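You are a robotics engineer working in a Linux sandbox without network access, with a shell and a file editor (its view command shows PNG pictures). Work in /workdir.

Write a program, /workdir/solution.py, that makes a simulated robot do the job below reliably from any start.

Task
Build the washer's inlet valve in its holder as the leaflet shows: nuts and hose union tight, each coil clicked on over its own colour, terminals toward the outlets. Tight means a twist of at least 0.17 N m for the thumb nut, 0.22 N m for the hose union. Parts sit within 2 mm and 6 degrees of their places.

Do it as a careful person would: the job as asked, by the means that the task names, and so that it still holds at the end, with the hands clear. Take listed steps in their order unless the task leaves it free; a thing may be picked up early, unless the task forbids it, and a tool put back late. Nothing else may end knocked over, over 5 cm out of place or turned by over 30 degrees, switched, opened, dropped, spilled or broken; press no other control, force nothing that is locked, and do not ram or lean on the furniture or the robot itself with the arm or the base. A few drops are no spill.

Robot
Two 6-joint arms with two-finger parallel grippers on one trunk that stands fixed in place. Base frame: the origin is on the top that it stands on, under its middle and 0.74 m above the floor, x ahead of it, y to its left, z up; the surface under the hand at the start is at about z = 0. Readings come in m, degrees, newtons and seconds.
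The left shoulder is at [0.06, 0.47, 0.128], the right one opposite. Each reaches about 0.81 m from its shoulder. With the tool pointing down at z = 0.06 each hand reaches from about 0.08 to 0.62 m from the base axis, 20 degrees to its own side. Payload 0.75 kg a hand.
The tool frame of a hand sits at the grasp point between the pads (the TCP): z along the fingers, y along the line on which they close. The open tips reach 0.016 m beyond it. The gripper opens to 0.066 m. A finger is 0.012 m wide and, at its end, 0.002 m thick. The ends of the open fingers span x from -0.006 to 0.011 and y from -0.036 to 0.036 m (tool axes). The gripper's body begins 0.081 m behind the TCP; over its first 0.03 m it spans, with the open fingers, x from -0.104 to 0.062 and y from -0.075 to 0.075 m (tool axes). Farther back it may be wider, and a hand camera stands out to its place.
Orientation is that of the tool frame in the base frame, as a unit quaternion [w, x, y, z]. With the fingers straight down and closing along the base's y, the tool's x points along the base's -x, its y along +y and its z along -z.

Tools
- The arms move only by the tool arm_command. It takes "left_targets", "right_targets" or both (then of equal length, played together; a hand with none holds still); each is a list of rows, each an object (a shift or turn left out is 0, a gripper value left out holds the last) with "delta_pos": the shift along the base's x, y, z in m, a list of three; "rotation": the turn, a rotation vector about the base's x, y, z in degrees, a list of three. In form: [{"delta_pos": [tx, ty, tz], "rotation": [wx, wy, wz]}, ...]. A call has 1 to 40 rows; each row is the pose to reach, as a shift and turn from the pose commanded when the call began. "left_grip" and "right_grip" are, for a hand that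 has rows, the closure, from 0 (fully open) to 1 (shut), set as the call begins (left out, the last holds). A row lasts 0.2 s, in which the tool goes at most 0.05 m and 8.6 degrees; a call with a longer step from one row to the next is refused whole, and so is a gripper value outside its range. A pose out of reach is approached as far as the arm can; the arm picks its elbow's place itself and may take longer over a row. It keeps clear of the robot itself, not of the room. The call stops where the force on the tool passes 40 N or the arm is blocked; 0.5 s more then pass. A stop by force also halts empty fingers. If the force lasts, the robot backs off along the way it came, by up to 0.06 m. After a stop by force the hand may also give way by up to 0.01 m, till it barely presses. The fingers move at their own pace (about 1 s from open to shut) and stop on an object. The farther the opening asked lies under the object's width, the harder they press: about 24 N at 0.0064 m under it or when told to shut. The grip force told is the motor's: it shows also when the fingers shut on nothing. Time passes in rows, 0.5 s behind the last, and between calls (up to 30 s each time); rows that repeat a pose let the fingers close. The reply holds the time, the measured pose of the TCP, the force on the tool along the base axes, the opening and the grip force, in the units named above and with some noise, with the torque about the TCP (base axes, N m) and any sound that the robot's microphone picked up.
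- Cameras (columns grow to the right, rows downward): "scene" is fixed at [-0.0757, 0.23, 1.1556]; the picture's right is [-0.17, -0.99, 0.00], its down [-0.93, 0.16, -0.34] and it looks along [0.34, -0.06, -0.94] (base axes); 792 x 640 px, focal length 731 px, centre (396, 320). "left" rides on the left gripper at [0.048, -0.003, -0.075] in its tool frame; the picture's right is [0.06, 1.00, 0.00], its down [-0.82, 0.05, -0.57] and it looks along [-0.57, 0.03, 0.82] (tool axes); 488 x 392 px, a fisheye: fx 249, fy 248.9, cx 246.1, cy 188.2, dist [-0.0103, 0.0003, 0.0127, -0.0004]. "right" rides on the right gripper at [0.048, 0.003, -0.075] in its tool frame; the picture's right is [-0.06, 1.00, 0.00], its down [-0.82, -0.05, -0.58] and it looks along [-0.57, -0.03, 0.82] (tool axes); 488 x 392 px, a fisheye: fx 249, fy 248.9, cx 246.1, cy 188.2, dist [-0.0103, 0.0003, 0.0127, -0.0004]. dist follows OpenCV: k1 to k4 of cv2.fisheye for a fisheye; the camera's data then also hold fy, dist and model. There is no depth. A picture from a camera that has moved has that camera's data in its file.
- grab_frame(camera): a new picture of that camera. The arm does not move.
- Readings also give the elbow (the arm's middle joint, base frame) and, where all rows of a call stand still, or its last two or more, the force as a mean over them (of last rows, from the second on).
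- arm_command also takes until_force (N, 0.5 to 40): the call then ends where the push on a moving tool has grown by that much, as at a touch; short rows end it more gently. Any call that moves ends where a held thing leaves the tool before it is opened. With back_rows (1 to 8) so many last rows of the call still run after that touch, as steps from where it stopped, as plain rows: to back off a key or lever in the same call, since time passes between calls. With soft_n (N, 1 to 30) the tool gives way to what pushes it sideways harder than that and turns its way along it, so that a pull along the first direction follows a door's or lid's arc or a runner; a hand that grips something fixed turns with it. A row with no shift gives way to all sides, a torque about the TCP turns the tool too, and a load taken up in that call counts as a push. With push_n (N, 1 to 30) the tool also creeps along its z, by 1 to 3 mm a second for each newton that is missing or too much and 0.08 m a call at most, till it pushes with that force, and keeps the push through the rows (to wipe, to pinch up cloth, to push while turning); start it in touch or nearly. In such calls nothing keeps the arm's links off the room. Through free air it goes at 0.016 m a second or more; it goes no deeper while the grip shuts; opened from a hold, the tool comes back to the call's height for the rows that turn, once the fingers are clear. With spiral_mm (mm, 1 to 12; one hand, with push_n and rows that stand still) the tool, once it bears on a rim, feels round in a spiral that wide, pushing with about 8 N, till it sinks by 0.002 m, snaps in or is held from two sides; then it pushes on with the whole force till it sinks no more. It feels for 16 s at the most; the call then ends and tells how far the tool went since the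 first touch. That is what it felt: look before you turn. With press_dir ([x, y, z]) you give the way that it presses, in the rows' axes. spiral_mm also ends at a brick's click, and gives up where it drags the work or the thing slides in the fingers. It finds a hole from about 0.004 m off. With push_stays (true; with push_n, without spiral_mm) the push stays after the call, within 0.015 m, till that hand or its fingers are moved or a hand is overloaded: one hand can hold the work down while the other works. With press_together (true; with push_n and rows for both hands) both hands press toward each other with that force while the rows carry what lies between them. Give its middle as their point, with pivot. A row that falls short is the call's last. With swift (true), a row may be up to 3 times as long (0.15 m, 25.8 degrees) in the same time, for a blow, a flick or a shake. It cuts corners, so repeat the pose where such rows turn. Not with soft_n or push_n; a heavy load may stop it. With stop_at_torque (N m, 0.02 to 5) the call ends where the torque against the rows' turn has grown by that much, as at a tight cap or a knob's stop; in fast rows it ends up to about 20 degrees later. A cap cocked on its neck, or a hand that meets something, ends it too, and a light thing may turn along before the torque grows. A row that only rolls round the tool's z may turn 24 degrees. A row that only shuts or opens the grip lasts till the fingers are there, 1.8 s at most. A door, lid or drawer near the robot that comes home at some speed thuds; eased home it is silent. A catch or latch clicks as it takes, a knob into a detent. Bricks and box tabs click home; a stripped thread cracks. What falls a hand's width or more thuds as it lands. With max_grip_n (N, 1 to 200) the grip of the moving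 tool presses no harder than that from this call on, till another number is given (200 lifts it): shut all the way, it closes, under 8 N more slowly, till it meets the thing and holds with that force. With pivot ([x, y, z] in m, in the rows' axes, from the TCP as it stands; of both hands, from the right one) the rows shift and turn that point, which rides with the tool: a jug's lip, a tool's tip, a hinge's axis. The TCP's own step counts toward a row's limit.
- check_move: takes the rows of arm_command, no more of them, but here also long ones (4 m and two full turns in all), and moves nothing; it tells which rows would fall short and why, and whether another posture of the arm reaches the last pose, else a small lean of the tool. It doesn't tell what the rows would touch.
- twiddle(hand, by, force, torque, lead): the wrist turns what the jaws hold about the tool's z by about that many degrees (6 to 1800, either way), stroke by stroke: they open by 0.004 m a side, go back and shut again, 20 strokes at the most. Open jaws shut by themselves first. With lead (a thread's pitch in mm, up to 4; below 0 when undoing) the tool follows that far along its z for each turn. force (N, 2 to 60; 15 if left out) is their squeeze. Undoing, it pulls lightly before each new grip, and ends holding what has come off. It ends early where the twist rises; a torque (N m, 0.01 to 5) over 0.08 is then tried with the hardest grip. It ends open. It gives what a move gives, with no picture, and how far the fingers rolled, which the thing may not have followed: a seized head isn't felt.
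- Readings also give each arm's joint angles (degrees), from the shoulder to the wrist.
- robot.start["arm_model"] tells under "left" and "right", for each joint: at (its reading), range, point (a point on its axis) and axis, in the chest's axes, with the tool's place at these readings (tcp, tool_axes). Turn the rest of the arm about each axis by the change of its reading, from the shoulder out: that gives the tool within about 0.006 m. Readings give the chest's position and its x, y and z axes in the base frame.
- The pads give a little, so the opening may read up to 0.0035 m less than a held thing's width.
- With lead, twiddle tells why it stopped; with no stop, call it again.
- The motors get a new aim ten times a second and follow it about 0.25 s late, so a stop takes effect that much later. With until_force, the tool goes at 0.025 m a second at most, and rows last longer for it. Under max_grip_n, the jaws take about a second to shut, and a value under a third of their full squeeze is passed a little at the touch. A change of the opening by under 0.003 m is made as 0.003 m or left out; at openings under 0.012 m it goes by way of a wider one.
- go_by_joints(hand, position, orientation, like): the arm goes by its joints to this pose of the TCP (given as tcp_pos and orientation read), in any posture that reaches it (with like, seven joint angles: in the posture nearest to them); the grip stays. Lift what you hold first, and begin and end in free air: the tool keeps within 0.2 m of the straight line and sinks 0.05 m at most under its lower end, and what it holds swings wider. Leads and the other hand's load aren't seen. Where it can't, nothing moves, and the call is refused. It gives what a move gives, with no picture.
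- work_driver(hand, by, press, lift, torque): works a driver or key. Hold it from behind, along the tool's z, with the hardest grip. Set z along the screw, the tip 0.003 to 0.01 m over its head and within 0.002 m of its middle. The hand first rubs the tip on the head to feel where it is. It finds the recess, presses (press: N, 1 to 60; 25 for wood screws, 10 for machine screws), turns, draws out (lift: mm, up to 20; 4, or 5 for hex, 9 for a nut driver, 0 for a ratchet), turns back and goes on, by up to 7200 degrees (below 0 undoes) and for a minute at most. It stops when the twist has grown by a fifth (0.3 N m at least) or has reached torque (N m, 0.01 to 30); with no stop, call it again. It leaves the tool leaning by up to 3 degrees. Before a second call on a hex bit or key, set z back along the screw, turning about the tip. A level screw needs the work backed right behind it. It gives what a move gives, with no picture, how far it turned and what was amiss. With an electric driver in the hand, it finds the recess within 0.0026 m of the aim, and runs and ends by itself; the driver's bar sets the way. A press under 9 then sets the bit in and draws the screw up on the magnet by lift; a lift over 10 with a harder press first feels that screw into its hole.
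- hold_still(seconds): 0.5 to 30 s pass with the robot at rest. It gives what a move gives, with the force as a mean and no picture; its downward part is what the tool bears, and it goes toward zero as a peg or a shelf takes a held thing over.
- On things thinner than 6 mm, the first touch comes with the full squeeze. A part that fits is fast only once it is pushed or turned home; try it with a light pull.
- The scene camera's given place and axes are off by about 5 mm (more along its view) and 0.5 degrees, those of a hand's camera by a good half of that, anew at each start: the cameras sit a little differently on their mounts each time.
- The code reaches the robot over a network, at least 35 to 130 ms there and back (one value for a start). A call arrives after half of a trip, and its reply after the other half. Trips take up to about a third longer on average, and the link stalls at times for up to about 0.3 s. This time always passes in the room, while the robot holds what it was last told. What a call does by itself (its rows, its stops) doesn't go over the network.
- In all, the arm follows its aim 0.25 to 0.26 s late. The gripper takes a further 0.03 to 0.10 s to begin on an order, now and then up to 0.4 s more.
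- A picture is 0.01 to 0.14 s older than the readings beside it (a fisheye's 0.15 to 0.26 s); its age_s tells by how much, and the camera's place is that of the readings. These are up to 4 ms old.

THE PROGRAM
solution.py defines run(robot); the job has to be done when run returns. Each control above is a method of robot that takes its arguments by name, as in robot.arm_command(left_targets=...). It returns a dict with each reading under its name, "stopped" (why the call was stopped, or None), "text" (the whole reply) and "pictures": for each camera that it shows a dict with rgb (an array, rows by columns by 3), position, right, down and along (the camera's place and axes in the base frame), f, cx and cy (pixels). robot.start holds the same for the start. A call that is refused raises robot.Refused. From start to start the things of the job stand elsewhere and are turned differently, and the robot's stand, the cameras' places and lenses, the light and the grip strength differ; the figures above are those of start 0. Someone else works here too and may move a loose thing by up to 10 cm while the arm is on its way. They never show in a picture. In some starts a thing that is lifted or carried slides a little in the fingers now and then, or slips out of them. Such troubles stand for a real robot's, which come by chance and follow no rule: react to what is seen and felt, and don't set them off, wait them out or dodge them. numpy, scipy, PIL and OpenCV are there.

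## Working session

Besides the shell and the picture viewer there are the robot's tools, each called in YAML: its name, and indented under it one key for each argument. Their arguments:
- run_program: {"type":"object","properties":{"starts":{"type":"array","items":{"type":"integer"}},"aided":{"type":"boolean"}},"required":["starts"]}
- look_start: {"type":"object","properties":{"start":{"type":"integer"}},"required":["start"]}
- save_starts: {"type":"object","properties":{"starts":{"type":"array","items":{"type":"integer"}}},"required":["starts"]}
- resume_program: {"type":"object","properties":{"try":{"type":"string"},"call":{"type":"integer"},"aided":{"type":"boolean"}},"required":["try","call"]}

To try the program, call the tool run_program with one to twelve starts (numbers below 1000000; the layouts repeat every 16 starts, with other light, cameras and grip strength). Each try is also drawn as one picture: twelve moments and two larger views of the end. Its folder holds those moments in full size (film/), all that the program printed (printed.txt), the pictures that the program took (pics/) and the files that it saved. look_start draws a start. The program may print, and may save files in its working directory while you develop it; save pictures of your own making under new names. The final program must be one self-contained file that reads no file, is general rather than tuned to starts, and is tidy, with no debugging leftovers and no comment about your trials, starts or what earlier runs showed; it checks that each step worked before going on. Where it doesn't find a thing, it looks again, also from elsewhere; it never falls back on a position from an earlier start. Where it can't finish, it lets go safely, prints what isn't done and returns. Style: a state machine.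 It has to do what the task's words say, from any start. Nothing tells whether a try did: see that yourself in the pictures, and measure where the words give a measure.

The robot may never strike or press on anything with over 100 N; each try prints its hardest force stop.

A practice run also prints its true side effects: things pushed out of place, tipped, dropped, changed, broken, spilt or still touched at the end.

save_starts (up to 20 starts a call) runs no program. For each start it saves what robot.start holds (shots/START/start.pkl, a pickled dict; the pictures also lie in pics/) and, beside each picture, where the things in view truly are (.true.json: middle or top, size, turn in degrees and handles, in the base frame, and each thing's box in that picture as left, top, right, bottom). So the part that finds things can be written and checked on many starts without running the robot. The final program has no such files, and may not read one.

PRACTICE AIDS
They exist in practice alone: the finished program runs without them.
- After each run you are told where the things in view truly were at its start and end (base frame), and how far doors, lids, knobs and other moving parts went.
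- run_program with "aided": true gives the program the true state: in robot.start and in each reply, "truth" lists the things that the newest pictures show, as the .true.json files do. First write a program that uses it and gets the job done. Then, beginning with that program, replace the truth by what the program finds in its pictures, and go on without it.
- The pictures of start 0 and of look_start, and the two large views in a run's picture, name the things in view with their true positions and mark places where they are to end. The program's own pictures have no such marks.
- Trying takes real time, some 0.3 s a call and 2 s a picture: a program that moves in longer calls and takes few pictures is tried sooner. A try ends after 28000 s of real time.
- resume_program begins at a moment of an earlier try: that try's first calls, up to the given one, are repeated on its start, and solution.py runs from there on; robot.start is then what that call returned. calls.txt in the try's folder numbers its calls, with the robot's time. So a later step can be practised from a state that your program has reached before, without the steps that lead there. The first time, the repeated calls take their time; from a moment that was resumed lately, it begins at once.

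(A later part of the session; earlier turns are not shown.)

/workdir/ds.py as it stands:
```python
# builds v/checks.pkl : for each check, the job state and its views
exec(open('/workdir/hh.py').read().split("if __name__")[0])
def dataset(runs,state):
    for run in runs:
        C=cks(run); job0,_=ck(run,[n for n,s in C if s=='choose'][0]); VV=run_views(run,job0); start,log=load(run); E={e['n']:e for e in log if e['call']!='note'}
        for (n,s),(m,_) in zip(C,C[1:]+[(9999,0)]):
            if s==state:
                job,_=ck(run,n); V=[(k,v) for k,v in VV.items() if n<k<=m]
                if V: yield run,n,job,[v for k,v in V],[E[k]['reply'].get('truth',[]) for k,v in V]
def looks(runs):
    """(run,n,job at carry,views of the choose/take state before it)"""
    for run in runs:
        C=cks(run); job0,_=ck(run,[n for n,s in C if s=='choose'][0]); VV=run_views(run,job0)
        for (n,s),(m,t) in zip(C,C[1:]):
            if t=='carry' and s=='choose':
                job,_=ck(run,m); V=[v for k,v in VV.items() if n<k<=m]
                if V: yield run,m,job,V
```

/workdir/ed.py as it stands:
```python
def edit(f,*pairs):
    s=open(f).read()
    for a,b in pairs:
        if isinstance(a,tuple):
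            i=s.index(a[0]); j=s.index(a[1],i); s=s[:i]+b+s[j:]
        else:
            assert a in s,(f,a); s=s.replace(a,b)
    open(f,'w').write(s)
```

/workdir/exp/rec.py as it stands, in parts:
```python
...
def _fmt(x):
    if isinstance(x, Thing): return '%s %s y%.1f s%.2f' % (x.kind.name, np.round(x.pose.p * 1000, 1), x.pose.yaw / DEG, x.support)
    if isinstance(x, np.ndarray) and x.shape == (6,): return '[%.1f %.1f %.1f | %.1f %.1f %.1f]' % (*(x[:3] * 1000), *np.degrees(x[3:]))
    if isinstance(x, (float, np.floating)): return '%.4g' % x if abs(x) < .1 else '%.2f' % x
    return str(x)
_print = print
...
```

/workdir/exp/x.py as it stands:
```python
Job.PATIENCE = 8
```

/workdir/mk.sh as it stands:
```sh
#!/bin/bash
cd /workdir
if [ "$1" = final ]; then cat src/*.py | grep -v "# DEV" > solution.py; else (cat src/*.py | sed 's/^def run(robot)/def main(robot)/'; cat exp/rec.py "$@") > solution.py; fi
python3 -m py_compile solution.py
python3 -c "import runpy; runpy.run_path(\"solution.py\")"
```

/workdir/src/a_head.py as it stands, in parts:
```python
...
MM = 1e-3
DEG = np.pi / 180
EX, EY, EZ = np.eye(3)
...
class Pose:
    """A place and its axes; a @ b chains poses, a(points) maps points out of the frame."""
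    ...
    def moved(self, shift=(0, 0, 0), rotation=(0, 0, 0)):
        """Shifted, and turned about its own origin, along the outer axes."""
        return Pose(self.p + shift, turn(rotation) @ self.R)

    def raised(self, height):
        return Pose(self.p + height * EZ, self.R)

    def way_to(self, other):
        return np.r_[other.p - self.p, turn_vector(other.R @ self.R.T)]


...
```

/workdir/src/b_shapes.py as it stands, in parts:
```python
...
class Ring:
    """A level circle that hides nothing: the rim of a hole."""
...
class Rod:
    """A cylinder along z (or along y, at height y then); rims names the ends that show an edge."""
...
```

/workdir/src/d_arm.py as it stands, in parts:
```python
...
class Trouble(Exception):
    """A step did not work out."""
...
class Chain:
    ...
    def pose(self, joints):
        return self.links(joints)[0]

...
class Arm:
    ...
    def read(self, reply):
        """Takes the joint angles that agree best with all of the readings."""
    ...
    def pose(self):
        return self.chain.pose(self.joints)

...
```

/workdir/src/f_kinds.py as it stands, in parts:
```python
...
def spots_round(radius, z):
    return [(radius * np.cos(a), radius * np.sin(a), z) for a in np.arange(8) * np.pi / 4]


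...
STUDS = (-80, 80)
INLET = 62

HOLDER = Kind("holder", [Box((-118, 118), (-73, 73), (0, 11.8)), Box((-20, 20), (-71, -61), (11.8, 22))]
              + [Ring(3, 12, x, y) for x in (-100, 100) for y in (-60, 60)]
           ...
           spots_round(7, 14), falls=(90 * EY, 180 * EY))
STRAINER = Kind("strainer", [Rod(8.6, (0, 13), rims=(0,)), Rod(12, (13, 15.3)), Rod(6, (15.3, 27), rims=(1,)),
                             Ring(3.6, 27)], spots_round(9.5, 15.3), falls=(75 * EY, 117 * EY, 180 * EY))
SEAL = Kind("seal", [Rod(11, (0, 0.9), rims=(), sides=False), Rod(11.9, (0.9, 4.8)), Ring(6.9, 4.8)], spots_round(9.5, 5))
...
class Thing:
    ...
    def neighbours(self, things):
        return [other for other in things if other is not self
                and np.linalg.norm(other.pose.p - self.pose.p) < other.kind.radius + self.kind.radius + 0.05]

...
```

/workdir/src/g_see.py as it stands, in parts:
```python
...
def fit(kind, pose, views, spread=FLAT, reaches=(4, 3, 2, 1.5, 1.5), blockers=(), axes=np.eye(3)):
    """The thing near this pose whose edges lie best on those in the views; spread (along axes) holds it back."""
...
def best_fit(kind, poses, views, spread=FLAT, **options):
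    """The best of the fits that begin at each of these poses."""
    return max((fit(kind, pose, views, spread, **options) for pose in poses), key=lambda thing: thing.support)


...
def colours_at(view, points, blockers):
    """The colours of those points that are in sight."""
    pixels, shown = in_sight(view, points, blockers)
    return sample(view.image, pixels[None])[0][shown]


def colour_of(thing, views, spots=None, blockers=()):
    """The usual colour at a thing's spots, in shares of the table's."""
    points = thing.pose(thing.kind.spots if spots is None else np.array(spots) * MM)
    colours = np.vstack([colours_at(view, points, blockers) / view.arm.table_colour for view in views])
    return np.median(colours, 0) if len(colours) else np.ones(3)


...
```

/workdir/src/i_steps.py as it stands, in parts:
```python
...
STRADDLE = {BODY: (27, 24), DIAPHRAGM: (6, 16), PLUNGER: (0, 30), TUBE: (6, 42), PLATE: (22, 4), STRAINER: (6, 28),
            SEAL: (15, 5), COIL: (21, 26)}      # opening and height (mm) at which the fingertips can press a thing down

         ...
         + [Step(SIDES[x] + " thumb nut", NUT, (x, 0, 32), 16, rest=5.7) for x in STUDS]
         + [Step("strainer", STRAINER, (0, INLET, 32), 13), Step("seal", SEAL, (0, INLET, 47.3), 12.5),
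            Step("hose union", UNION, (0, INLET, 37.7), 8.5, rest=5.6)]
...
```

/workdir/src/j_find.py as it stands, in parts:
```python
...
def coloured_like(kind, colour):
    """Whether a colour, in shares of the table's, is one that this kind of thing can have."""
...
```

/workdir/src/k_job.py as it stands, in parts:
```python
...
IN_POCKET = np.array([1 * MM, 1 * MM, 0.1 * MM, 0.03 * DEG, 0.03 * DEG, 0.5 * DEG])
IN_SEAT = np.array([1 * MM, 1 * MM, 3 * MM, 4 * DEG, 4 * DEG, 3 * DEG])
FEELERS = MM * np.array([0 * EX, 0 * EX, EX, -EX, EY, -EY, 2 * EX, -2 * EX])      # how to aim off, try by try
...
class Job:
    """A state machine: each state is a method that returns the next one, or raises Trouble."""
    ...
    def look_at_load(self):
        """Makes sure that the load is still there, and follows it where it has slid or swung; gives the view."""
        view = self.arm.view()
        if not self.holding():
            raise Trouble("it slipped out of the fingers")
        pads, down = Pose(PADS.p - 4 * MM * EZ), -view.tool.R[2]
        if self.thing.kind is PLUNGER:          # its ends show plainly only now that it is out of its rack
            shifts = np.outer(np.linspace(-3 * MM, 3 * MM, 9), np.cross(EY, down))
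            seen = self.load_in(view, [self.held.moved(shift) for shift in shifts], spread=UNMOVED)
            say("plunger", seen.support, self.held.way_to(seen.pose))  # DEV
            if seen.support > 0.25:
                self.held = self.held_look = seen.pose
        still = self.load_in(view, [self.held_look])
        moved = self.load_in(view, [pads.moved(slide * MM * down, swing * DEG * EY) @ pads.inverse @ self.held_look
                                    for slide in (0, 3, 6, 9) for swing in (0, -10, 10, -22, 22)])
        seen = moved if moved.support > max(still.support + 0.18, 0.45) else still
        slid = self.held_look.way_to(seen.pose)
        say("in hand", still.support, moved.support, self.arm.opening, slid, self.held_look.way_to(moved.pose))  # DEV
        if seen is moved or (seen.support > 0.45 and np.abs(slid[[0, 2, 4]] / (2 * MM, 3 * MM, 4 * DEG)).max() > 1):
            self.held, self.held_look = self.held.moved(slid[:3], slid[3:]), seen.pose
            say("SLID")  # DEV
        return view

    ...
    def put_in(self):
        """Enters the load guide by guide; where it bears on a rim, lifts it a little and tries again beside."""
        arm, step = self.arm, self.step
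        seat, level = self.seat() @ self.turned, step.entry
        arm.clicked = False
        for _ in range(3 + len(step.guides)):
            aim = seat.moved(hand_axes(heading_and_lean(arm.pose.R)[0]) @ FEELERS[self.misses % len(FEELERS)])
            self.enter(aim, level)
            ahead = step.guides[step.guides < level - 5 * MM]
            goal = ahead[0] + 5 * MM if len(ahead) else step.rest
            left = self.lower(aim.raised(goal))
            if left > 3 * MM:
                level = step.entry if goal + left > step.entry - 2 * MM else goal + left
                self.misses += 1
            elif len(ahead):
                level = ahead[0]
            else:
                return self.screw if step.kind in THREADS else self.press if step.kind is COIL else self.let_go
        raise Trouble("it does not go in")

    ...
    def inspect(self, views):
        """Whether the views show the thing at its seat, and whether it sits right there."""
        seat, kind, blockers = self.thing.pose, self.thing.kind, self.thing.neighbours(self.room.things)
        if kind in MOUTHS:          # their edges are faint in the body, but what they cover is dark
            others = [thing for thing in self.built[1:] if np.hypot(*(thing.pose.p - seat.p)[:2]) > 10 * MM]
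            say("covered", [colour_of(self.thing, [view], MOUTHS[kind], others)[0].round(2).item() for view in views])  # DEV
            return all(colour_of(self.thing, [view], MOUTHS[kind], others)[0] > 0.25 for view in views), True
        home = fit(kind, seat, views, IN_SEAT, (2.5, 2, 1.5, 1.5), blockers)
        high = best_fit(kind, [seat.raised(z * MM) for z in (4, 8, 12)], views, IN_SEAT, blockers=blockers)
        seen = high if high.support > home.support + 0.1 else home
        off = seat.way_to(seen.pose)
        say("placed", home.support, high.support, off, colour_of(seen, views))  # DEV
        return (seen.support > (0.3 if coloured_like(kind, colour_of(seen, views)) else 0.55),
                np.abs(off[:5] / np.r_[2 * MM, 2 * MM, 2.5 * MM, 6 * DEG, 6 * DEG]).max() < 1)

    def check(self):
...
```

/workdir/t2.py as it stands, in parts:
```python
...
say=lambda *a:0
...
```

```bash
cd /workdir && cat st.py; python3 st.py 034 033_start39; grep -h '!!' runs/034*/say.txt runs/033_start39/say.txt; tail -qn1 runs/034*/say.txt
```

```text
# st.py RUNGLOB... : per kind, how the entries went
import sys,glob,re,collections
R=collections.defaultdict(list)
for g in sys.argv[1:]:
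  for f in sorted(glob.glob('/workdir/runs/%s*/say.txt'%g)):
    cur=None
    for l in open(f):
        w=l.split()
        if w[1]=='==':
            name=re.match(r'(left |middle |right )?(.*?) (left|right) \d',l.split('== ')[1])[2]; cur=[] if 'relay' not in l else None
            if cur is not None: R[name].append(cur)
        elif w[1]=='down' and cur is not None:
            v=[float(x) for x in re.search(r'\[(.*?) \|',l)[1].split()]; cur.append('%.0f/%.0f'%((v[0]**2+v[1]**2)**.5,v[2]))
for k,v in R.items(): print(k,' '.join('>'.join(c) for c in v if c))
valve body 1/-0 1/0 1/0 1/1 1/-0
diaphragm 1/-1 1/-1 1/-0 2/-3 1/-1 1/-1 0/-1 1/-1 1/-0 1/-3 1/-0 1/1 1/-1 1/-0 1/-0
plunger 0/-2 1/-2 1/-3 1/-2 1/-1 2/-1 1/-1 2/0 1/-3 2/0 3/14>2/-1 0/-2 0/-2 0/-3 1/-1
guide tube 2/-2>1/-0 1/-2>0/-1 2/-3>1/-0 2/-4>1/-0 1/-1>1/-1 1/-6>0/-1 1/-2>1/-0 1/-1>1/-0 0/-1>0/-0 0/-4>0/1 2/-1>0/0 2/-1>1/-0 1/-1 7/10>3/1 1/-0
clamp plate 1/-6>2/21>2/21>1/21>1/1 3/-1>2/1 1/-3>0/1 2/-3>1/2 1/0
thumb nut 1/0 0/1 2/-1 1/1 1/-0 1/0 1/0 0/0 1/0 1/0
strainer 1/1 0/-0 1/-0 0/0 2/0
seal 2/6>3/6>1/6>2/6>4/6>2/6>1/6>5/6>2/-1 0/-1 1/-0 0/0 2/6>2/6>3/6>2/4>1/3>1/3>2/3 1/-0
hose union 1/0 0/0 1/0 1/0 0/0
coil 1/2 0/1 1/25>1/2 0/2 1/1 1/2 1/2 0/2 1/2 0/1 1/1 1/1 1/1 0/2 0/2
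887/1588 !! seal: it does not go in
931/1654 !! seal: it does not go in
942/1674 !! seal: it is not where it was set down
1286/2250 !! The valve is built.
1020/1792 !! right coil: it is no longer where it was
1075/1910 !! The valve is built.
944/1675 !! The valve is built.
1001/1794 !! seal: it does not go in
1052/1876 !! seal: it does not sit right
1337/2333 !! The valve is built.
1076/1778 !! The valve is built.
1286/2250 !! The valve is built.
1075/1910 !! The valve is built.
944/1675 !! The valve is built.
1337/2333 !! The valve is built.
```

```bash
cd /workdir && cat > t9.py <<'E'
exec(open('/workdir/ds.py').read())
for run,n,job,V,T in dataset(['034_start41','034_start42','034_start43','034_start54','033_start39'],'check'):
    if job.thing.kind is not SEAL: continue
    seat=job.thing.pose; bl=job.thing.neighbours(job.room.things)
    for views in (V[:1],V[1:]):
        if not views: continue
        home=fit(SEAL,seat,views,IN_SEAT,(2.5,2,1.5,1.5),bl)
        c=best_fit(SEAL,[seat.raised(z*MM).moved(rotation=t*DEG*np.array([np.cos(a),np.sin(a),0])) for z in (7,) for t in (25,) for a in np.arange(6)*np.pi/3],views,IN_SEAT,blockers=bl)
        pts=seat(np.array(spots_round(6.05,8)+spots_round(6.05,10))*MM)
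        col=[np.log(colours_at(v,pts,[job.built[-1]])/v.arm.table_colour)@(1,0,-1) for v in views]
        _print(run,n,len(views),'home %.2f'%home.support,_fmt(seat.way_to(home.pose)),'cocked %.2f'%c.support,_fmt(seat.way_to(c.pose)),[round(float((x>0.3).mean()),2) for x in col])
E
python3 t9.py
```

```text
034_start41 985 1 home 0.70 [0.6 0.1 1.0 | 0.4 2.2 0.0] cocked 0.49 [-0.2 -0.5 4.1 | -11.8 21.9 -0.2] [0.0]
034_start42 794 1 home 0.64 [0.4 0.9 2.2 | -0.3 -0.7 0.0] cocked 0.47 [0.2 0.4 8.4 | -24.5 -0.5 0.1] [1.0]
034_start43 755 1 home 0.52 [0.4 -0.5 -0.5 | -2.4 -2.0 -0.0] cocked 0.36 [0.1 -0.9 7.4 | 25.2 -0.3 -0.1] [0.33]
034_start54 1037 1 home 0.22 [-0.0 -0.2 -1.1 | 2.2 1.2 0.0] cocked 0.26 [0.1 -0.3 7.7 | -12.4 21.4 0.0] [0.75]
034_start54 1037 4 home 0.28 [0.2 0.2 -0.2 | 0.7 0.7 -0.0] cocked 0.41 [-0.3 0.4 6.1 | -20.2 -0.2 0.0] [1.0, 1.0, 0.86, 1.0]
034_start54 1062 1 home 0.38 [-0.0 -0.1 0.3 | -0.2 -0.5 0.0] cocked 0.39 [0.6 -0.1 5.5 | -12.1 -22.2 0.1] [0.5]
033_start39 805 1 home 0.70 [-0.2 0.4 2.3 | 0.6 -0.9 0.0] cocked 0.51 [0.3 -0.4 4.9 | -12.0 -20.0 -0.1] [0.0]
```

```bash
cd /workdir && python3 - <<'E'
from ed import edit
edit('src/k_job.py',
('''            if seen.support > 0.25:
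                body.pose = seen.pose
        return self.put_in
''','''            if seen.support > 0.25:
                body.pose = seen.pose
        self.play = np.zeros(3)
        if self.thing.kind is SEAL:         # the strainer, whose stem it goes over, may stand a little off the middle
            strainer = self.seat() @ Pose(-FLANGE * MM * EZ)
            seen = fit(STRAINER, strainer, [view], IN_POCKET, (2, 1.5, 1.5), [load])
            self.play = (seen.pose.p - strainer.p) * (seen.support > 0.4)
            say("play", seen.support, self.play * 1000)  # DEV
        return self.put_in
'''),
('''        seat, level = self.seat() @ self.turned, step.entry
''','''        seat, level = (self.seat() @ self.turned).moved(self.play), step.entry
'''),
('''            if left > 3 * MM:
                level =''','''            if left > 3 * MM and step.kind is SEAL:         # a catch swings it in the light grip
                self.misses = len(FEELERS)
                break
            if left > 3 * MM:
                level ='''),
('''        return (seen.support > (0.3 if coloured_like(kind, colour_of(seen, views)) else 0.55),
                np.abs(off[:5] / np.r_[2 * MM, 2 * MM, 2.5 * MM, 6 * DEG, 6 * DEG]).max() < 1)
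''','''        cocked = kind is SEAL and seen.support < 0.45
        return (seen.support > (0.3 if coloured_like(kind, colour_of(seen, views)) else 0.55),
                np.abs(off[:5] / np.r_[2 * MM, 2 * MM, 3 * MM, 6 * DEG, 6 * DEG]).max() < 1 and not cocked)
'''))
edit('src/f_kinds.py',("INLET = 62\n","INLET = 62\nFLANGE = 15.3       # the top of the strainer's, on which the seal lies\n"),
("Rod(12, (13, 15.3)), Rod(6, (15.3, 27), rims=(1,)),\n                             Ring(3.6, 27)], spots_round(9.5, 15.3)","Rod(12, (13, FLANGE)), Rod(6, (FLANGE, 27), rims=(1,)),\n                             Ring(3.6, 27)], spots_round(9.5, FLANGE)"))
edit('src/i_steps.py',("(0, INLET, 47.3), 12.5)","(0, INLET, 32 + FLANGE), 11.8)"),("SEAL: (15, 5)","SEAL: (17, 5)"))
E
grep -h placed runs/034*/say.txt runs/033_start39/say.txt | awk '{print $7}' | sort -n | tr '\n' ' '
```

```text
-1.4 -1.1 -1.0 -0.9 -0.7 -0.7 -0.5 -0.5 -0.4 -0.4 -0.2 -0.2 -0.2 -0.1 -0.1 -0.1 -0.1 -0.0 -0.0 -0.0 -0.0 0.1 0.1 0.1 0.1 0.2 0.2 0.2 0.3 0.3 0.3 0.3 0.3 0.3 0.3 0.3 0.4 0.4 0.4 0.4 0.5 0.5 0.5 0.5 0.5 0.5 0.6 0.6 0.7 0.7 0.7 0.7 0.8 0.8 0.9 1.0 1.0 1.0 1.0 1.1 1.1 1.2 1.3 1.3 1.5 1.6 1.6 1.7 2.2 2.3 2.8 3.9 4.4 5.0 6.5 8.1 
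```

```bash
cd /workdir && sed -i 's/np.r_\[2 \* MM, 2 \* MM, 3 \* MM, 6 \* DEG, 6 \* DEG\]/np.r_[2 * MM, 2 * MM, 2.5 * MM, 6 * DEG, 6 * DEG]/' src/k_job.py && cat > exp/seal.py <<'E'
RESUME=('034_start54',956); Job.PATIENCE=99
OFFS=[(0,0),(.5,0),(1,0),(-.5,0),(.5,.5),(.5,-.5)]*4
N=[0]
_enter=Job.enter; _let_go=Job.let_go
def tilt(s):
    T=[t for t in s.arm.reply.get('truth',[]) if 'seal' in t['name']]
    return T and T[0].get('tilt',0)
def enter(s,aim,level):
    if N[0]>=len(OFFS): raise Stop
    R=s.arm.pose.R; o=np.r_[OFFS[N[0]],0]*MM; N[0]+=1; before=s.arm.opening
    _enter(s,aim.moved(R@o),level)
    say('TRIAL',N[0],before,'rel',((s.arm.pose@s.held).p-aim.p)@R*1000,'tilt',tilt(s),s.arm.opening)
Job.enter=enter
def let_go(s):
    say('PASSED',tilt(s)); s.misses=8*(N[0]%2); raise Trouble('again')
let_go.__name__='let_go'; Job.let_go=let_go
E
./mk.sh exp/seal.py
```

```text
(no output)
```

resume_program:
  try: "034_start54"
  call: 956
  aided: true

```text
start 54: the program ran to its end; ended at 2683 s after 565 calls; force stops 0; side effects: iv seal is still touched; picture: runs/035_start54/film.png
truly, at the start (base frame, m): valve body middle [0.367, 0.356, 0.024], turned -92.0 degrees; diaphragm middle [0.135, 0.209, 0.008], turned -64.0 degrees; plunger middle [0.208, -0.162, 0.02], turned -124.0 degrees; guide tube middle [0.139, 0.263, 0.021], turned -97.0 degrees; diaphragm middle [0.204, 0.275, 0.008], turned -65.0 degrees; plunger middle [0.186, -0.195, 0.02], turned -124.0 degrees; guide tube middle [0.267, 0.336, 0.021], turned -100.0 degrees; diaphragm middle [0.276, 0.253, 0.008], turned -74.0 degrees; plunger middle [0.163, -0.228, 0.02], turned -124.0 degrees; guide tube middle [0.251, 0.387, 0.021], turned -93.0 degrees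; clamp plate middle [0.528, -0.113, 0.016], turned -52.0 degrees; inlet strainer middle [0.239, 0.474, 0.014], turned -55.0 degrees; seal ring middle [0.136, -0.267, 0.025], turned -124.0 degrees; red coil middle [0.273, -0.24, 0.013], turned -86.0 degrees; yellow coil middle [0.226, -0.083, 0.013], turned -68.0 degrees; green coil middle [0.304, -0.142, 0.013], turned -81.0 degrees
truly, at the end (base frame, m): valve body middle [0.259, 0.08, 0.036], turned -90.0 degrees; guide tube middle [0.24, 0.08, 0.052], turned -103.0 degrees; guide tube middle [0.24, 0.12, 0.052], turned -117.0 degrees; guide tube middle [0.24, 0.04, 0.052], turned -98.0 degrees; clamp plate middle [0.24, 0.08, 0.042], turned 90.0 degrees; inlet strainer middle [0.302, 0.079, 0.058], turned -110.0 degrees; seal ring middle [0.302, 0.079, 0.084], turned -60.0 degrees; red coil middle [0.273, -0.24, 0.013], turned -86.0 degrees; yellow coil middle [0.226, -0.083, 0.013], turned -68.0 degrees; green coil middle [0.304, -0.142, 0.013], turned -81.0 degrees; thumb nut middle [0.24, 0.16, 0.052], turned -56.0 degrees; thumb nut middle [0.24, 0.0, 0.052], turned -93.0 degrees; hose union middle [0.359, -0.249, 0.021], turned -124.0 degrees; plunger block middle [0.17, -0.218, 0.013], turned -125.0 degrees; plate rest middle [0.529, -0.113, 0.007], turned -52.0 degrees; leaflet middle [0.593, 0.404, 0.133], turned -84.0 degrees
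979 seal: again
1014 seal: again
1026 seal: it does not go in
1063 seal: again
1074 seal: again
1109 seal: again
1121 seal: it does not go in
1158 seal: again
1170 seal: again
1204 seal: again
1218 seal: again
1249 seal: again
1261 seal: again
1291 seal: again
1302 seal: again
1332 seal: again
1343 seal: again
1373 seal: again
1386 seal: again
1417 seal: again
1434 seal: again
1468 seal: again
1481 seal: again
1517 seal: again
```

```bash
cd /workdir; grep -E "TRIAL|PASSED|does not|play|relayed|not where" runs/035_start54/say.txt | cut -c1-120 | awk '/play/{p=$3" "$4" "$5" "$6; next} {print $0, "| " p}' | cut -c1-140
```

```text
974/1750 TRIAL 1 0.0203 rel [ -0.16   0.3  -10.34] tilt 2 0.0218 | 0.64 [ 0.41 -0.06
979/1758 PASSED 0 | 0.64 [ 0.41 -0.06
990/1778 relayed seal [390.7 368.8   0. ] y0.0 s0.80 [0.7 -1.2 0.0 | -0.0 -0.0 0.0] | 0.64 [ 0.41 -0.06
1010/1810 TRIAL 2 0.0197 rel [ 1.49 -0.44 -7.83] tilt 1 0.023 | 0.65 [ 0.18 -0.1
1014/1817 PASSED 0 | 0.65 [ 0.18 -0.1
1023/1830 TRIAL 3 0.0229 rel [ 2.21 -0.21 -7.83] tilt 24 0.0229 | 0.51 [ 0.35 -0.32
1026/1836 !! seal: it does not go in | 0.51 [ 0.35 -0.32
1039/1860 relayed seal [390.9 369.1  -0. ] y-0.0 s0.75 [0.9 -0.9 -0.0 | 0.0 -0.0 0.0] | 0.51 [ 0.35 -0.32
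1059/1892 TRIAL 4 0.0198 rel [ 0.01 -0.42 -4.22] tilt 9 0.0227 | 0.62 [ 0.15 -0.28
1063/1899 PASSED 0 | 0.62 [ 0.15 -0.28
1073/1914 TRIAL 5 0.0228 rel [ 1.01  0.13 -7.66] tilt 1 0.0228 | 0.60 [ 0.19 -0.53
1074/1916 PASSED 0 | 0.60 [ 0.19 -0.53
1085/1937 relayed seal [390.7 368.9  -0. ] y-0.0 s0.76 [0.7 -1.1 -0.0 | 0.0 -0.0 0.0] | 0.60 [ 0.19 -0.53
1106/1970 TRIAL 6 0.0197 rel [ 1.77 -1.32 -8.17] tilt 11 0.0226 | 0.51 [ 0.1 -0.41
1109/1975 PASSED 6 | 0.51 [ 0.1 -0.41
1117/1988 TRIAL 7 0.0228 rel [ 1.64 -0.89 -6.01] tilt 20 0.0228 | 0.54 [ 0.04 -0.61
1121/1995 !! seal: it does not go in | 0.54 [ 0.04 -0.61
1135/2022 relayed seal [390.8 368.2  -0. ] y-0.0 s0.83 [0.8 -1.8 -0.0 | -0.0 0.0 0.0] | 0.54 [ 0.04 -0.61
1154/2054 TRIAL 8 0.0194 rel [ 0.58 -0.52 -6.53] tilt 1 0.0227 | 0.61 [-0.44 0.17 0.
1158/2061 PASSED 0 | 0.61 [-0.44 0.17 0.
1166/2073 TRIAL 9 0.0228 rel [ 1.34 -0.94 -9.66] tilt 12 0.0228 | 0.62 [-0.47 0.07 -0.
1170/2080 PASSED 1 | 0.62 [-0.47 0.07 -0.
1181/2102 relayed seal [390.3 370.6  -0. ] y0.0 s0.85 [0.3 0.6 -0.0 | -0.0 -0.0 -0.0] | 0.62 [-0.47 0.07 -0.
1200/2134 TRIAL 10 0.0199 rel [ 0.29 -0.14 -6.68] tilt 5 0.0228 | 0.60 [ 0.06 -0.56
1204/2141 PASSED 0 | 0.60 [ 0.06 -0.56
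1211/2152 TRIAL 11 0.0228 rel [ 0.76  0.3  -7.58] tilt 12 0.0228 | 0.65 [-0.21 -0.12 -0.
1218/2164 PASSED 4 | 0.65 [-0.21 -0.12 -0.
1229/2186 relayed seal [390.9 369.9  -0. ] y-0.0 s0.82 [0.9 -0.1 -0.0 | 0.0 -0.0 0.0] | 0.65 [-0.21 -0.12 -0.
1245/2214 TRIAL 12 0.0197 rel [ 0.56 -0.5  -7.39] tilt 1 0.0227 | 0.60 [ 0.42 -0.54
1249/2221 PASSED 0 | 0.60 [ 0.42 -0.54
1257/2233 TRIAL 13 0.0228 rel [ 0.63  0.1  -5.77] tilt 8 0.0228 | 0.68 [-0.13 -0.06 -0.
1261/2240 PASSED 0 | 0.68 [-0.13 -0.06 -0.
1272/2261 relayed seal [390.9 369.1  -0. ] y0.0 s0.77 [0.9 -0.9 -0.0 | -0.0 -0.0 -0.0] | 0.68 [-0.13 -0.06 -0.
1287/2288 TRIAL 14 0.0199 rel [ 0.9   0.57 -8.4 ] tilt 3 0.0226 | 0.62 [ 0.01 -0.15
1291/2295 PASSED 0 | 0.62 [ 0.01 -0.15
1298/2306 TRIAL 15 0.0228 rel [ 1.55 -0.39 -5.63] tilt 2 0.0228 | 0.62 [ 0.2 -0.47
1302/2313 PASSED 0 | 0.62 [ 0.2 -0.47
1313/2335 relayed seal [388.2 369.   -0. ] y-0.0 s0.77 [-1.8 -1.0 -0.0 | 0.0 -0.0 -0.0] | 0.62 [ 0.2 -0.47
1329/2362 TRIAL 16 0.0197 rel [-0.31  0.23 -6.05] tilt 10 0.0228 | 0.57 [ 0.49 -0.29
1332/2367 PASSED 0 | 0.57 [ 0.49 -0.29
1339/2378 TRIAL 17 0.0228 rel [ 0.85  0.02 -7.8 ] tilt 1 0.0228 | 0.51 [ 0.51 -0.44
1343/2385 PASSED 0 | 0.51 [ 0.51 -0.44
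1354/2406 relayed seal [387.8 369.8  -0. ] y0.0 s0.78 [-2.2 -0.2 -0.0 | -0.0 -0.0 0.0] | 0.51 [ 0.51 -0.44
1369/2430 TRIAL 18 0.0203 rel [ 0.45 -0.6  -6.54] tilt 1 0.0226 | 0.70 [ 0.11 0.
1373/2437 PASSED 0 | 0.70 [ 0.11 0.
1382/2450 TRIAL 19 0.0228 rel [-0.26  0.21 -8.41] tilt 0 0.0228 | 0.57 [ 0.57 -0.37
1386/2456 PASSED 0 | 0.57 [ 0.57 -0.37
1397/2477 relayed seal [389.6 370.    0. ] y0.0 s0.77 [-0.4 -0.0 0.0 | -0.0 -0.0 0.0] | 0.57 [ 0.57 -0.37
1413/2503 TRIAL 20 0.0199 rel [ 2.34 -1.06 -8.07] tilt 12 0.0199 | 0.56 [ 0.39 -0.42
1417/2510 PASSED 21 | 0.56 [ 0.39 -0.42
1427/2525 TRIAL 21 0.0227 rel [ 2.25 -0.7  -7.85] tilt 20 0.0227 | 0.61 [-0.22 0.13 -0.
1434/2537 PASSED 20 | 0.61 [-0.22 0.13 -0.
1445/2558 relayed seal [390.9 368.3   0. ] y-0.0 s0.80 [0.9 -1.7 0.0 | 0.0 -0.0 0.0] | 0.61 [-0.22 0.13 -0.
1464/2590 TRIAL 22 0.02 rel [ 0.29 -0.77 -8.63] tilt 6 0.0228 | 0.64 [-0.43 0.26 -0.
1468/2596 PASSED 0 | 0.64 [-0.43 0.26 -0.
1477/2610 TRIAL 23 0.0228 rel [ 1.61 -0.93 -5.24] tilt 1 0.0228 | 0.57 [-0.37 0.25 -0.
1481/2617 PASSED 1 | 0.57 [-0.37 0.25 -0.
1492/2638 relayed seal [390.2 369.5  -0. ] y0.0 s0.78 [0.2 -0.5 -0.0 | -0.0 -0.0 0.0] | 0.57 [-0.37 0.25 -0.
1513/2670 TRIAL 24 0.02 rel [ 1.54  0.08 -5.8 ] tilt 2 0.0227 | 0.48 [ 0.37 -0.5
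1517/2677 PASSED 0 | 0.48 [ 0.37 -0.5
```

```bash
cd /workdir && ./mk.sh exp/x.py
```

```text
(no output)
```

run_program:
  starts: [33,34,44,45]
  aided: true

```text
start 33: the program ran to its end; ended at 2620 s after 1387 calls; force stops 0; side effects: none; picture: runs/036_start33/film.png
truly, at the start (base frame, m): valve body middle [0.459, 0.303, 0.024], turned -87.0 degrees; diaphragm middle [0.278, 0.252, 0.008], turned -128.0 degrees; plunger middle [0.124, -0.069, 0.02], turned -84.0 degrees; guide tube middle [0.363, 0.253, 0.021], turned -96.0 degrees; diaphragm middle [0.207, 0.215, 0.008], turned -105.0 degrees; plunger middle [0.128, -0.109, 0.02], turned -84.0 degrees; guide tube middle [0.352, 0.307, 0.021], turned -86.0 degrees; diaphragm middle [0.146, 0.367, 0.008], turned -70.0 degrees; plunger middle [0.133, -0.148, 0.02], turned -84.0 degrees; guide tube middle [0.338, 0.386, 0.021], turned -91.0 degrees; clamp plate middle [0.491, -0.103, 0.016], turned -88.0 degrees; inlet strainer middle [0.215, 0.439, 0.014], turned -122.0 degrees; seal ring middle [0.138, -0.195, 0.025], turned -84.0 degrees; red coil middle [0.277, -0.262, 0.013], turned -107.0 degrees; yellow coil middle [0.284, -0.09, 0.013], turned -109.0 degrees; green coil middle [0.233, -0.17, 0.013], turned -69.0 degrees
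truly, at the end (base frame, m): valve body middle [0.309, 0.08, 0.036], turned -90.0 degrees; guide tube middle [0.29, 0.119, 0.052], turned -55.0 degrees; guide tube middle [0.291, 0.079, 0.052], turned -120.0 degrees; guide tube middle [0.291, 0.04, 0.052], turned -84.0 degrees; clamp plate middle [0.291, 0.079, 0.042], turned -90.0 degrees; red coil middle [0.375, -0.264, 0.015], turned -16.0 degrees; yellow coil middle [0.286, 0.08, 0.057], turned -90.0 degrees; green coil middle [0.233, -0.17, 0.013], turned -69.0 degrees; thumb nut middle [0.291, 0.16, 0.052], turned 24.0 degrees; thumb nut middle [0.29, 0.0, 0.052], turned -82.0 degrees; hose union middle [0.352, 0.08, 0.071], turned -63.0 degrees; plunger block middle [0.131, -0.133, 0.013], turned -84.0 degrees; plate rest middle [0.49, -0.103, 0.007], turned -88.0 degrees; leaflet middle [0.644, 0.444, 0.133], turned -90.0 degrees
1119 left coil: the right arm was stopped: stopped in row 7 (right hand): the held thing left the tool; the commanded pose is now the measured one
1244 left coil: the right arm was stopped: stopped in row 7 (right hand): the held thing left the tool; the commanded pose is now the measured one
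1386 Not done: left coil, right coil

start 34: the program ran to its end; ended at 2019 s after 1164 calls; force stops 0; side effects: none; picture: runs/036_start34/film.png
truly, at the start (base frame, m): valve body middle [0.418, 0.372, 0.024], turned -90.0 degrees; diaphragm middle [0.19, 0.253, 0.008], turned -72.0 degrees; plunger middle [0.207, -0.112, 0.02], turned -89.0 degrees; guide tube middle [0.418, 0.191, 0.021], turned -103.0 degrees; diaphragm middle [0.299, 0.267, 0.008], turned -71.0 degrees; plunger middle [0.208, -0.152, 0.02], turned -89.0 degrees; guide tube middle [0.319, 0.318, 0.021], turned -64.0 degrees; diaphragm middle [0.159, 0.344, 0.008], turned -108.0 degrees; plunger middle [0.208, -0.192, 0.02], turned -89.0 degrees; guide tube middle [0.304, 0.388, 0.021], turned -79.0 degrees; clamp plate middle [0.573, -0.123, 0.016], turned -98.0 degrees; inlet strainer middle [0.215, 0.464, 0.014], turned -115.0 degrees; seal ring middle [0.209, -0.239, 0.025], turned -89.0 degrees; red coil middle [0.34, -0.221, 0.013], turned -84.0 degrees; yellow coil middle [0.319, -0.082, 0.013], turned -74.0 degrees; green coil middle [0.334, -0.165, 0.013], turned -100.0 degrees
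truly, at the end (base frame, m): valve body middle [0.31, 0.081, 0.036], turned -90.0 degrees; guide tube middle [0.291, 0.12, 0.052], turned -77.0 degrees; guide tube middle [0.291, 0.08, 0.052], turned -122.0 degrees; guide tube middle [0.291, 0.041, 0.052], turned -110.0 degrees; clamp plate middle [0.291, 0.081, 0.042], turned -90.0 degrees; red coil middle [0.287, 0.121, 0.057], turned -90.0 degrees; yellow coil middle [0.287, 0.081, 0.057], turned -90.0 degrees; green coil middle [0.287, 0.041, 0.057], turned -89.0 degrees; thumb nut middle [0.291, 0.161, 0.052], turned -130.0 degrees; thumb nut middle [0.291, 0.001, 0.052], turned -86.0 degrees; hose union middle [0.353, 0.081, 0.071], turned -36.0 degrees; plunger block middle [0.207, -0.178, 0.013], turned -89.0 degrees; leaflet middle [0.641, 0.401, 0.133], turned -94.0 degrees; plate rest middle [0.572, -0.123, 0.007], turned -98.0 degrees
1163 The valve is built.

start 44: the program ran to its end; ended at 1218 s after 689 calls; force stops 0; side effects: none; picture: runs/036_start44/film.png
truly, at the start (base frame, m): valve body middle [0.429, 0.364, 0.024], turned -98.0 degrees; diaphragm middle [0.182, 0.223, 0.008], turned -83.0 degrees; plunger middle [0.176, -0.117, 0.02], turned -61.0 degrees; guide tube middle [0.448, 0.195, 0.021], turned -65.0 degrees; diaphragm middle [0.255, 0.31, 0.008], turned -110.0 degrees; plunger middle [0.195, -0.151, 0.02], turned -61.0 degrees; guide tube middle [0.202, 0.277, 0.021], turned -117.0 degrees; diaphragm middle [0.273, 0.419, 0.008], turned -59.0 degrees; plunger middle [0.215, -0.186, 0.02], turned -61.0 degrees; guide tube middle [0.324, 0.428, 0.021], turned -90.0 degrees; clamp plate middle [0.5, -0.083, 0.016], turned -80.0 degrees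; inlet strainer middle [0.202, 0.361, 0.014], turned -119.0 degrees; seal ring middle [0.238, -0.227, 0.025], turned -61.0 degrees; red coil middle [0.389, -0.274, 0.013], turned -72.0 degrees; yellow coil middle [0.308, -0.124, 0.013], turned -86.0 degrees; green coil middle [0.332, -0.216, 0.013], turned -103.0 degrees
truly, at the end (base frame, m): valve body middle [0.309, 0.08, 0.036], turned -90.0 degrees; guide tube middle [0.29, 0.119, 0.052], turned -40.0 degrees; guide tube middle [0.291, 0.08, 0.052], turned -87.0 degrees; clamp plate middle [0.324, 0.076, 0.035], turned -86.0 degrees; inlet strainer middle [0.202, 0.361, 0.014], turned -119.0 degrees; seal ring middle [0.237, -0.229, 0.025], turned -60.0 degrees; red coil middle [0.389, -0.274, 0.013], turned -72.0 degrees; yellow coil middle [0.308, -0.124, 0.013], turned -86.0 degrees; thumb nut middle [0.427, 0.027, 0.008], turned -120.0 degrees; thumb nut middle [0.403, -0.097, 0.008], turned -80.0 degrees; hose union middle [0.464, -0.246, 0.021], turned -73.0 degrees; plunger block middle [0.206, -0.176, 0.013], turned -61.0 degrees; leaflet middle [0.65, 0.348, 0.133], turned -90.0 degrees; plate rest middle [0.5, -0.083, 0.007], turned -80.0 degrees
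457 clamp plate: the right arm was stopped: stopped in row 17 (right hand): the held thing left the tool; the commanded pose is now the measured one
580 clamp plate: not found
688 clamp plate: not found
688 Not done: clamp plate, left thumb nut, right thumb nut, strainer, seal, hose union, middle coil, left coil, right coil

start 45: the program ran to its end; ended at 1974 s after 1173 calls; force stops 0; side effects: none; picture: runs/036_start45/film.png
truly, at the start (base frame, m): valve body middle [0.423, 0.367, 0.024], turned -87.0 degrees; diaphragm middle [0.137, 0.167, 0.008], turned -81.0 degrees; plunger middle [0.171, -0.084, 0.02], turned -110.0 degrees; guide tube middle [0.314, 0.251, 0.021], turned -114.0 degrees; diaphragm middle [0.155, 0.319, 0.008], turned -65.0 degrees; plunger middle [0.157, -0.122, 0.02], turned -110.0 degrees; guide tube middle [0.312, 0.313, 0.021], turned -90.0 degrees; diaphragm middle [0.211, 0.293, 0.008], turned -90.0 degrees; plunger middle [0.143, -0.16, 0.02], turned -110.0 degrees; guide tube middle [0.314, 0.387, 0.021], turned -102.0 degrees; clamp plate middle [0.526, -0.177, 0.016], turned -87.0 degrees; inlet strainer middle [0.167, 0.379, 0.014], turned -99.0 degrees; seal ring middle [0.127, -0.204, 0.025], turned -110.0 degrees; red coil middle [0.342, -0.288, 0.013], turned -94.0 degrees; yellow coil middle [0.326, -0.088, 0.013], turned -113.0 degrees; green coil middle [0.295, -0.16, 0.013], turned -125.0 degrees
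truly, at the end (base frame, m): valve body middle [0.31, 0.081, 0.036], turned -90.0 degrees; guide tube middle [0.291, 0.121, 0.052], turned -82.0 degrees; guide tube middle [0.291, 0.081, 0.052], turned -91.0 degrees; guide tube middle [0.291, 0.041, 0.052], turned 171.0 degrees; clamp plate middle [0.29, 0.081, 0.042], turned -90.0 degrees; red coil middle [0.287, 0.121, 0.057], turned -90.0 degrees; yellow coil middle [0.287, 0.081, 0.057], turned -90.0 degrees; green coil middle [0.287, 0.041, 0.057], turned -90.0 degrees; thumb nut middle [0.291, 0.161, 0.052], turned -38.0 degrees; thumb nut middle [0.291, 0.001, 0.052], turned -86.0 degrees; hose union middle [0.353, 0.081, 0.071], turned -40.0 degrees; plunger block middle [0.147, -0.143, 0.013], turned -109.0 degrees; plate rest middle [0.526, -0.177, 0.007], turned -87.0 degrees; leaflet middle [0.629, 0.426, 0.133], turned -89.0 degrees
794 seal: it does not go in
1172 The valve is built.
```

```bash
cd /workdir; awk '$1+0>=1105' runs/036_start33/say.txt | cut -c1-190; echo; awk '$1+0>=425' runs/036_start44/say.txt | cut -c1-190 | head -60
```

```text
1108/1893 placed 0.82 0.84 [0.5 0.0 0.6 | -0.4 -0.2 -0.2] [2.   1.44 0.43]
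1108/1893 == left coil right 2.29 relay r 0.31 0.49 lean 0.01165 0 tilt 0.01165 0
1112/1902 look coil [ 293.1 -262.6   -0.2] y-106.6 s0.88 [0.4 0.5 -0.2 | 0.0 0.0 0.2]
1112/1902 flipped 0.80
1118/1909 gripped 2 0.0296 22.60 0.86 True [0.2 0.2 -0.0 | 0.0 0.0 0.0] [0.0 -0.0 0.1 | -0.0 0.1 0.0]
1119/1911 !! left coil: the right arm was stopped: stopped in row 7 (right hand): the held thing left the tool; the commanded pose is now the measured one
1134/1938    cand coil [ 296.1 -272.2   25.9] y75.9 s0.79 0.78 [1.22 0.31 0.25]
1134/1938    cand coil [ 296.1 -272.2   -0.2] y-104.0 s0.82 0.73 [1.92 0.44 0.35]
1134/1938    cand coil [ 235.  -175.7   34.8] y110.2 s0.42 0.63 [0.93 1.36 0.75]
1134/1938 found coil [ 296.1 -272.2   25.9] y75.9 s0.79
1134/1938 == left coil right 0.73 relay r 0.31 0.38 lean 40.00 48.00 tilt 179.99 92.01
1137/1968 look coil [ 296.4 -271.6   25.8] y76.5 s0.71 [0.3 0.6 -0.1 | -0.0 -0.0 0.6]
1137/1968 flipped 0.78
1145/1978 gripped 4 0.0372 23.10 0.80 True [-0.5 -0.1 -0.1 | -0.0 0.0 -0.2] [-0.1 -0.0 0.2 | -0.0 0.2 0.0]
1149/1987 in hand 0.29 0.57 0.0372 [1.4 0.0 1.5 | 0.0 1.4 -0.0] [1.4 0.0 1.5 | 0.0 1.4 -0.0]
1149/1987 SLID
1152/1992 down [1.7 2.0 0.2 | 0.8 -0.2 0.2] [-1.7, -1.1, 4.2]
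1167/2023    cand coil [ 393.1 -252.4   15.1] y-86.1 s0.65 0.54 [1.66 0.4  0.38]
1167/2023 found coil [ 393.1 -252.4   15.1] y-86.1 s0.65
1167/2023 == left coil right 0.88 relay r 0.40 0.39 lean 34.00 48.00 tilt 89.99 7.99
1171/2058 look coil [ 395.6 -253.    15.1] y-68.1 s0.69 [2.6 -0.6 0.0 | -0.0 -0.0 -0.3]
1171/2058 flipped 0.45
1176/2064 gripped 1 0.0372 23.00 0.54 True [-0.4 0.6 0.0 | -0.0 0.0 1.0] [-0.0 0.0 -0.2 | 0.0 -0.6 -0.0]
1181/2077 in hand 0.69 0.69 0.0372 [-0.2 0.1 -0.1 | 0.0 -0.9 0.0] [-0.2 0.1 -0.1 | 0.0 -0.9 0.0]
1185/2084 down [-1.9 2.5 0.6 | 0.4 0.6 0.4] [-3.9, 0.7, 5.8]
1200/2115    cand coil [ 386.7 -263.5   26. ] y-103.6 s0.78 0.79 [1.27 0.3  0.27]
1200/2115    cand coil [ 386.7 -263.5   -0.1] y76.8 s0.80 0.77 [1.82 0.44 0.34]
1200/2115 found coil [ 386.7 -263.5   26. ] y-103.6 s0.78
1200/2115 == left coil right 0.76 relay r 0.39 0.38 lean 40.00 48.00 tilt 180.00 92.00
1203/2146 look coil [ 387.2 -263.2   26.1] y-103.2 s0.89 [0.4 0.3 0.1 | 0.0 0.0 0.5]
1203/2146 flipped 0.90
1208/2152 gripped 1 0.0296 22.70 0.87 True [0.4 0.1 -0.0 | -0.0 0.0 -0.1] [-0.1 -0.0 0.1 | 0.0 0.3 0.0]
1212/2163 in hand 0.20 0.25 0.0293 [-0.4 0.0 -0.0 | -0.0 0.3 0.0] [-2.1 -0.1 -0.1 | -0.0 20.9 0.0]
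1217/2171 down [1.8 1.6 0.3 | 1.0 -0.1 0.1] [-0.9, -0.8, 7.4]
1232/2202    cand coil [ 396.5 -236.9   15. ] y168.0 s0.66 0.54 [1.41 0.37 0.31]
1232/2202    cand coil [ 397.1 -237.1   15.1] y79.3 s0.42 0.47 [1.4  0.39 0.33]
1232/2202 found coil [ 396.5 -236.9   15. ] y168.0 s0.66
1232/2202 == left coil right 0.51 relay r 0.41 0.39 lean 40.00 48.00 tilt 90.01 2.01
1236/2234 look coil [ 397.5 -236.7   15.1] y167.7 s0.67 [1.0 0.2 0.0 | 0.0 -0.0 -0.3]
1236/2234 flipped 0.40
1243/2242 gripped 3 0.0296 22.70 0.46 True [-0.1 0.2 0.0 | -0.0 -0.0 0.3] [0.1 -0.0 0.3 | -0.1 0.2 0.1]
1244/2244 !! left coil: the right arm was stopped: stopped in row 7 (right hand): the held thing left the tool; the commanded pose is now the measured one
1259/2272    cand coil [ 396.6 -238.    15. ] y167.3 s0.64 0.52 [1.5  0.46 0.38]
1259/2272 found coil [ 396.6 -238.    15. ] y167.3 s0.64
1259/2272 == left coil right 0.51 relay r 0.41 0.39 lean 40.00 48.00 tilt 90.00 2.00
1263/2305 look coil [ 396.9 -237.5   15.1] y166.9 s0.64 [0.3 0.4 0.1 | 0.0 -0.0 -0.4]
1263/2305 flipped 0.40
1273/2317 gripped 6 0.0296 23.50 0.59 True [0.2 -0.3 -0.1 | 0.0 -0.0 -0.6] [0.0 0.0 -0.1 | 0.0 0.4 0.0]
1278/2330 in hand 0.67 0.67 0.0296 [0.1 0.0 -0.1 | 0.1 0.0 -0.0] [0.1 0.0 -0.1 | 0.1 0.0 -0.0]
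1282/2337 down [2.2 2.2 0.3 | 0.6 -0.0 -0.5] [-1.3, -1.8, 5.4]
1297/2368    cand coil [ 390.9 -264.4   25.9] y166.7 s0.76 0.77 [0.98 0.26 0.23]
1297/2368    cand coil [ 390.8 -264.4   -0.2] y-13.4 s0.79 0.74 [1.85 0.45 0.34]
1297/2368 found coil [ 390.9 -264.4   25.9] y166.7 s0.76
1297/2368 == left coil right 0.71 relay r 0.39 0.38 lean 40.00 48.00 tilt 179.99 92.01
1300/2400 look coil [ 391.7 -264.    25.9] y166.2 s0.72 [0.8 0.4 0.0 | 0.0 0.0 -0.5]
1300/2400 flipped 0.79
1306/2408 gripped 2 0.0372 23.30 0.85 True [-0.2 0.3 0.1 | 0.0 0.0 0.2] [0.1 0.0 -0.2 | -0.0 0.2 -0.0]
1310/2419 in hand 0.72 0.72 0.0372 [0.0 0.0 -0.1 | 0.0 0.3 -0.0] [0.0 0.0 -0.1 | 0.0 0.3 -0.0]
1314/2426 down [1.4 2.1 0.0 | 0.8 0.1 -0.3] [2.1, 0.8, 4.2]
1329/2456    cand coil [ 393.1 -250.9   15.1] y56.1 s0.70 0.62 [1.58 0.4  0.39]
1329/2456 found coil [ 393.1 -250.9   15.1] y56.1 s0.70
1329/2456 == left coil right 0.88 relay r 0.40 0.39 lean 40.00 48.00 tilt 90.00 2.00
1333/2492 look coil [ 395.7 -251.    15.1] y-105.8 s0.55 [2.5 -0.1 0.0 | 0.1 -0.0 -0.5]
1333/2492 flipped 0.43
1339/2499 gripped 2 0.0372 23.40 0.72 True [0.4 -0.3 -0.0 | -0.0 0.0 -0.6] [0.0 0.0 -0.1 | 0.0 -0.0 0.0]
1344/2512 in hand 0.67 0.67 0.0372 [0.1 0.0 -0.1 | 0.0 0.3 -0.0] [0.1 0.0 -0.1 | 0.0 0.3 -0.0]
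1349/2521 down [2.0 1.7 0.3 | 0.6 -0.5 0.3] [-2.2, -2.0, 7.2]
1364/2552    cand coil [ 390.5 -263.8   25.9] y76.4 s0.77 0.80 [1.2  0.27 0.24]
1364/2552    cand coil [ 390.5 -263.8   -0.1] y-103.5 s0.78 0.76 [1.99 0.46 0.37]
1364/2552 found coil [ 390.5 -263.8   25.9] y76.4 s0.77
1364/2552 == left coil right 0.80 relay r 0.39 0.38 lean 40.00 48.00 tilt 180.00 92.00
1367/2582 look coil [ 390.5 -263.6   25.9] y76.6 s0.78 [-0.0 0.2 -0.1 | -0.0 -0.0 0.2]
1367/2582 flipped 0.83
1372/2588 gripped 1 0.0372 23.20 0.82 True [-0.4 0.4 0.0 | -0.0 0.0 -0.0] [0.0 0.0 -0.1 | -0.0 0.1 0.0]
1376/2597 in hand 0.72 0.72 0.0372 [0.1 0.0 -0.2 | -0.0 0.2 0.0] [0.1 0.0 -0.2 | -0.0 0.2 0.0]
1381/2606 down [2.3 1.9 -0.3 | 1.0 -0.3 0.1] [-1.3, -1.5, 7.9]
1386/2614 !! Not done: left coil, right coil

428/729 in hand 0.44 0.44 0.0156 [-0.0 -0.1 0.3 | -0.0 0.3 0.0] [-0.0 -0.1 0.3 | -0.0 0.3 0.0]
428/729 body 0.65 [0.2 -0.1 -0.0 | -0.0 0.0 -0.1]
429/731 hover 0 [0.2 -0.3 35.9 | -0.1 0.0 -0.1]
430/732 dip [-0.6 1.0 29.6 | 0.7 0.5 -0.1] [-2.9, 5.7, -2.4]
432/736 down [0.2 -1.1 -1.0 | -0.2 0.2 -0.0] [2.2, -4.7, 0.6]
434/739 hover 1 [0.1 -0.6 15.0 | -0.1 0.2 -0.1]
435/740 dip [-0.5 0.0 7.9 | 0.5 0.6 -0.2] [-1.1, 0.2, -0.5]
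439/747 down [0.3 -0.2 -0.3 | -0.3 -0.0 -0.3] [-0.2, 0.2, 9.3]
445/754 covered [1.3799999952316284]
445/754 == clamp plate right 2.17  r 0.59 0.60 lean 15.03 15.03 tilt 0.06306 0.04604
449/767 look clamp plate [504.7 -83.7  14.4] y100.2 s0.81 [-0.5 0.4 0.5 | 0.0 0.0 -0.2]
455/774 gripped 2 0.0315 32.30 0.83 True [-0.2 -0.0 0.2 | -0.0 -0.0 -0.1] [0.0 0.0 -0.1 | 0.0 0.1 -0.0]
457/780 !! clamp plate: the right arm was stopped: stopped in row 17 (right hand): the held thing left the tool; the commanded pose is now the measured one
580/1006 !! clamp plate: not found
589/1022 SWING [29.0, 53.0, 28.0, -8.0, 119.0, -26.0] [19.0, 1.0, 114.0, 20.0, 48.0, -44.0]
688/1207 !! clamp plate: not found
688/1207 !! Not done: clamp plate, left thumb nut, right thumb nut, strainer, seal, hose union, middle coil, left coil, right coil
```

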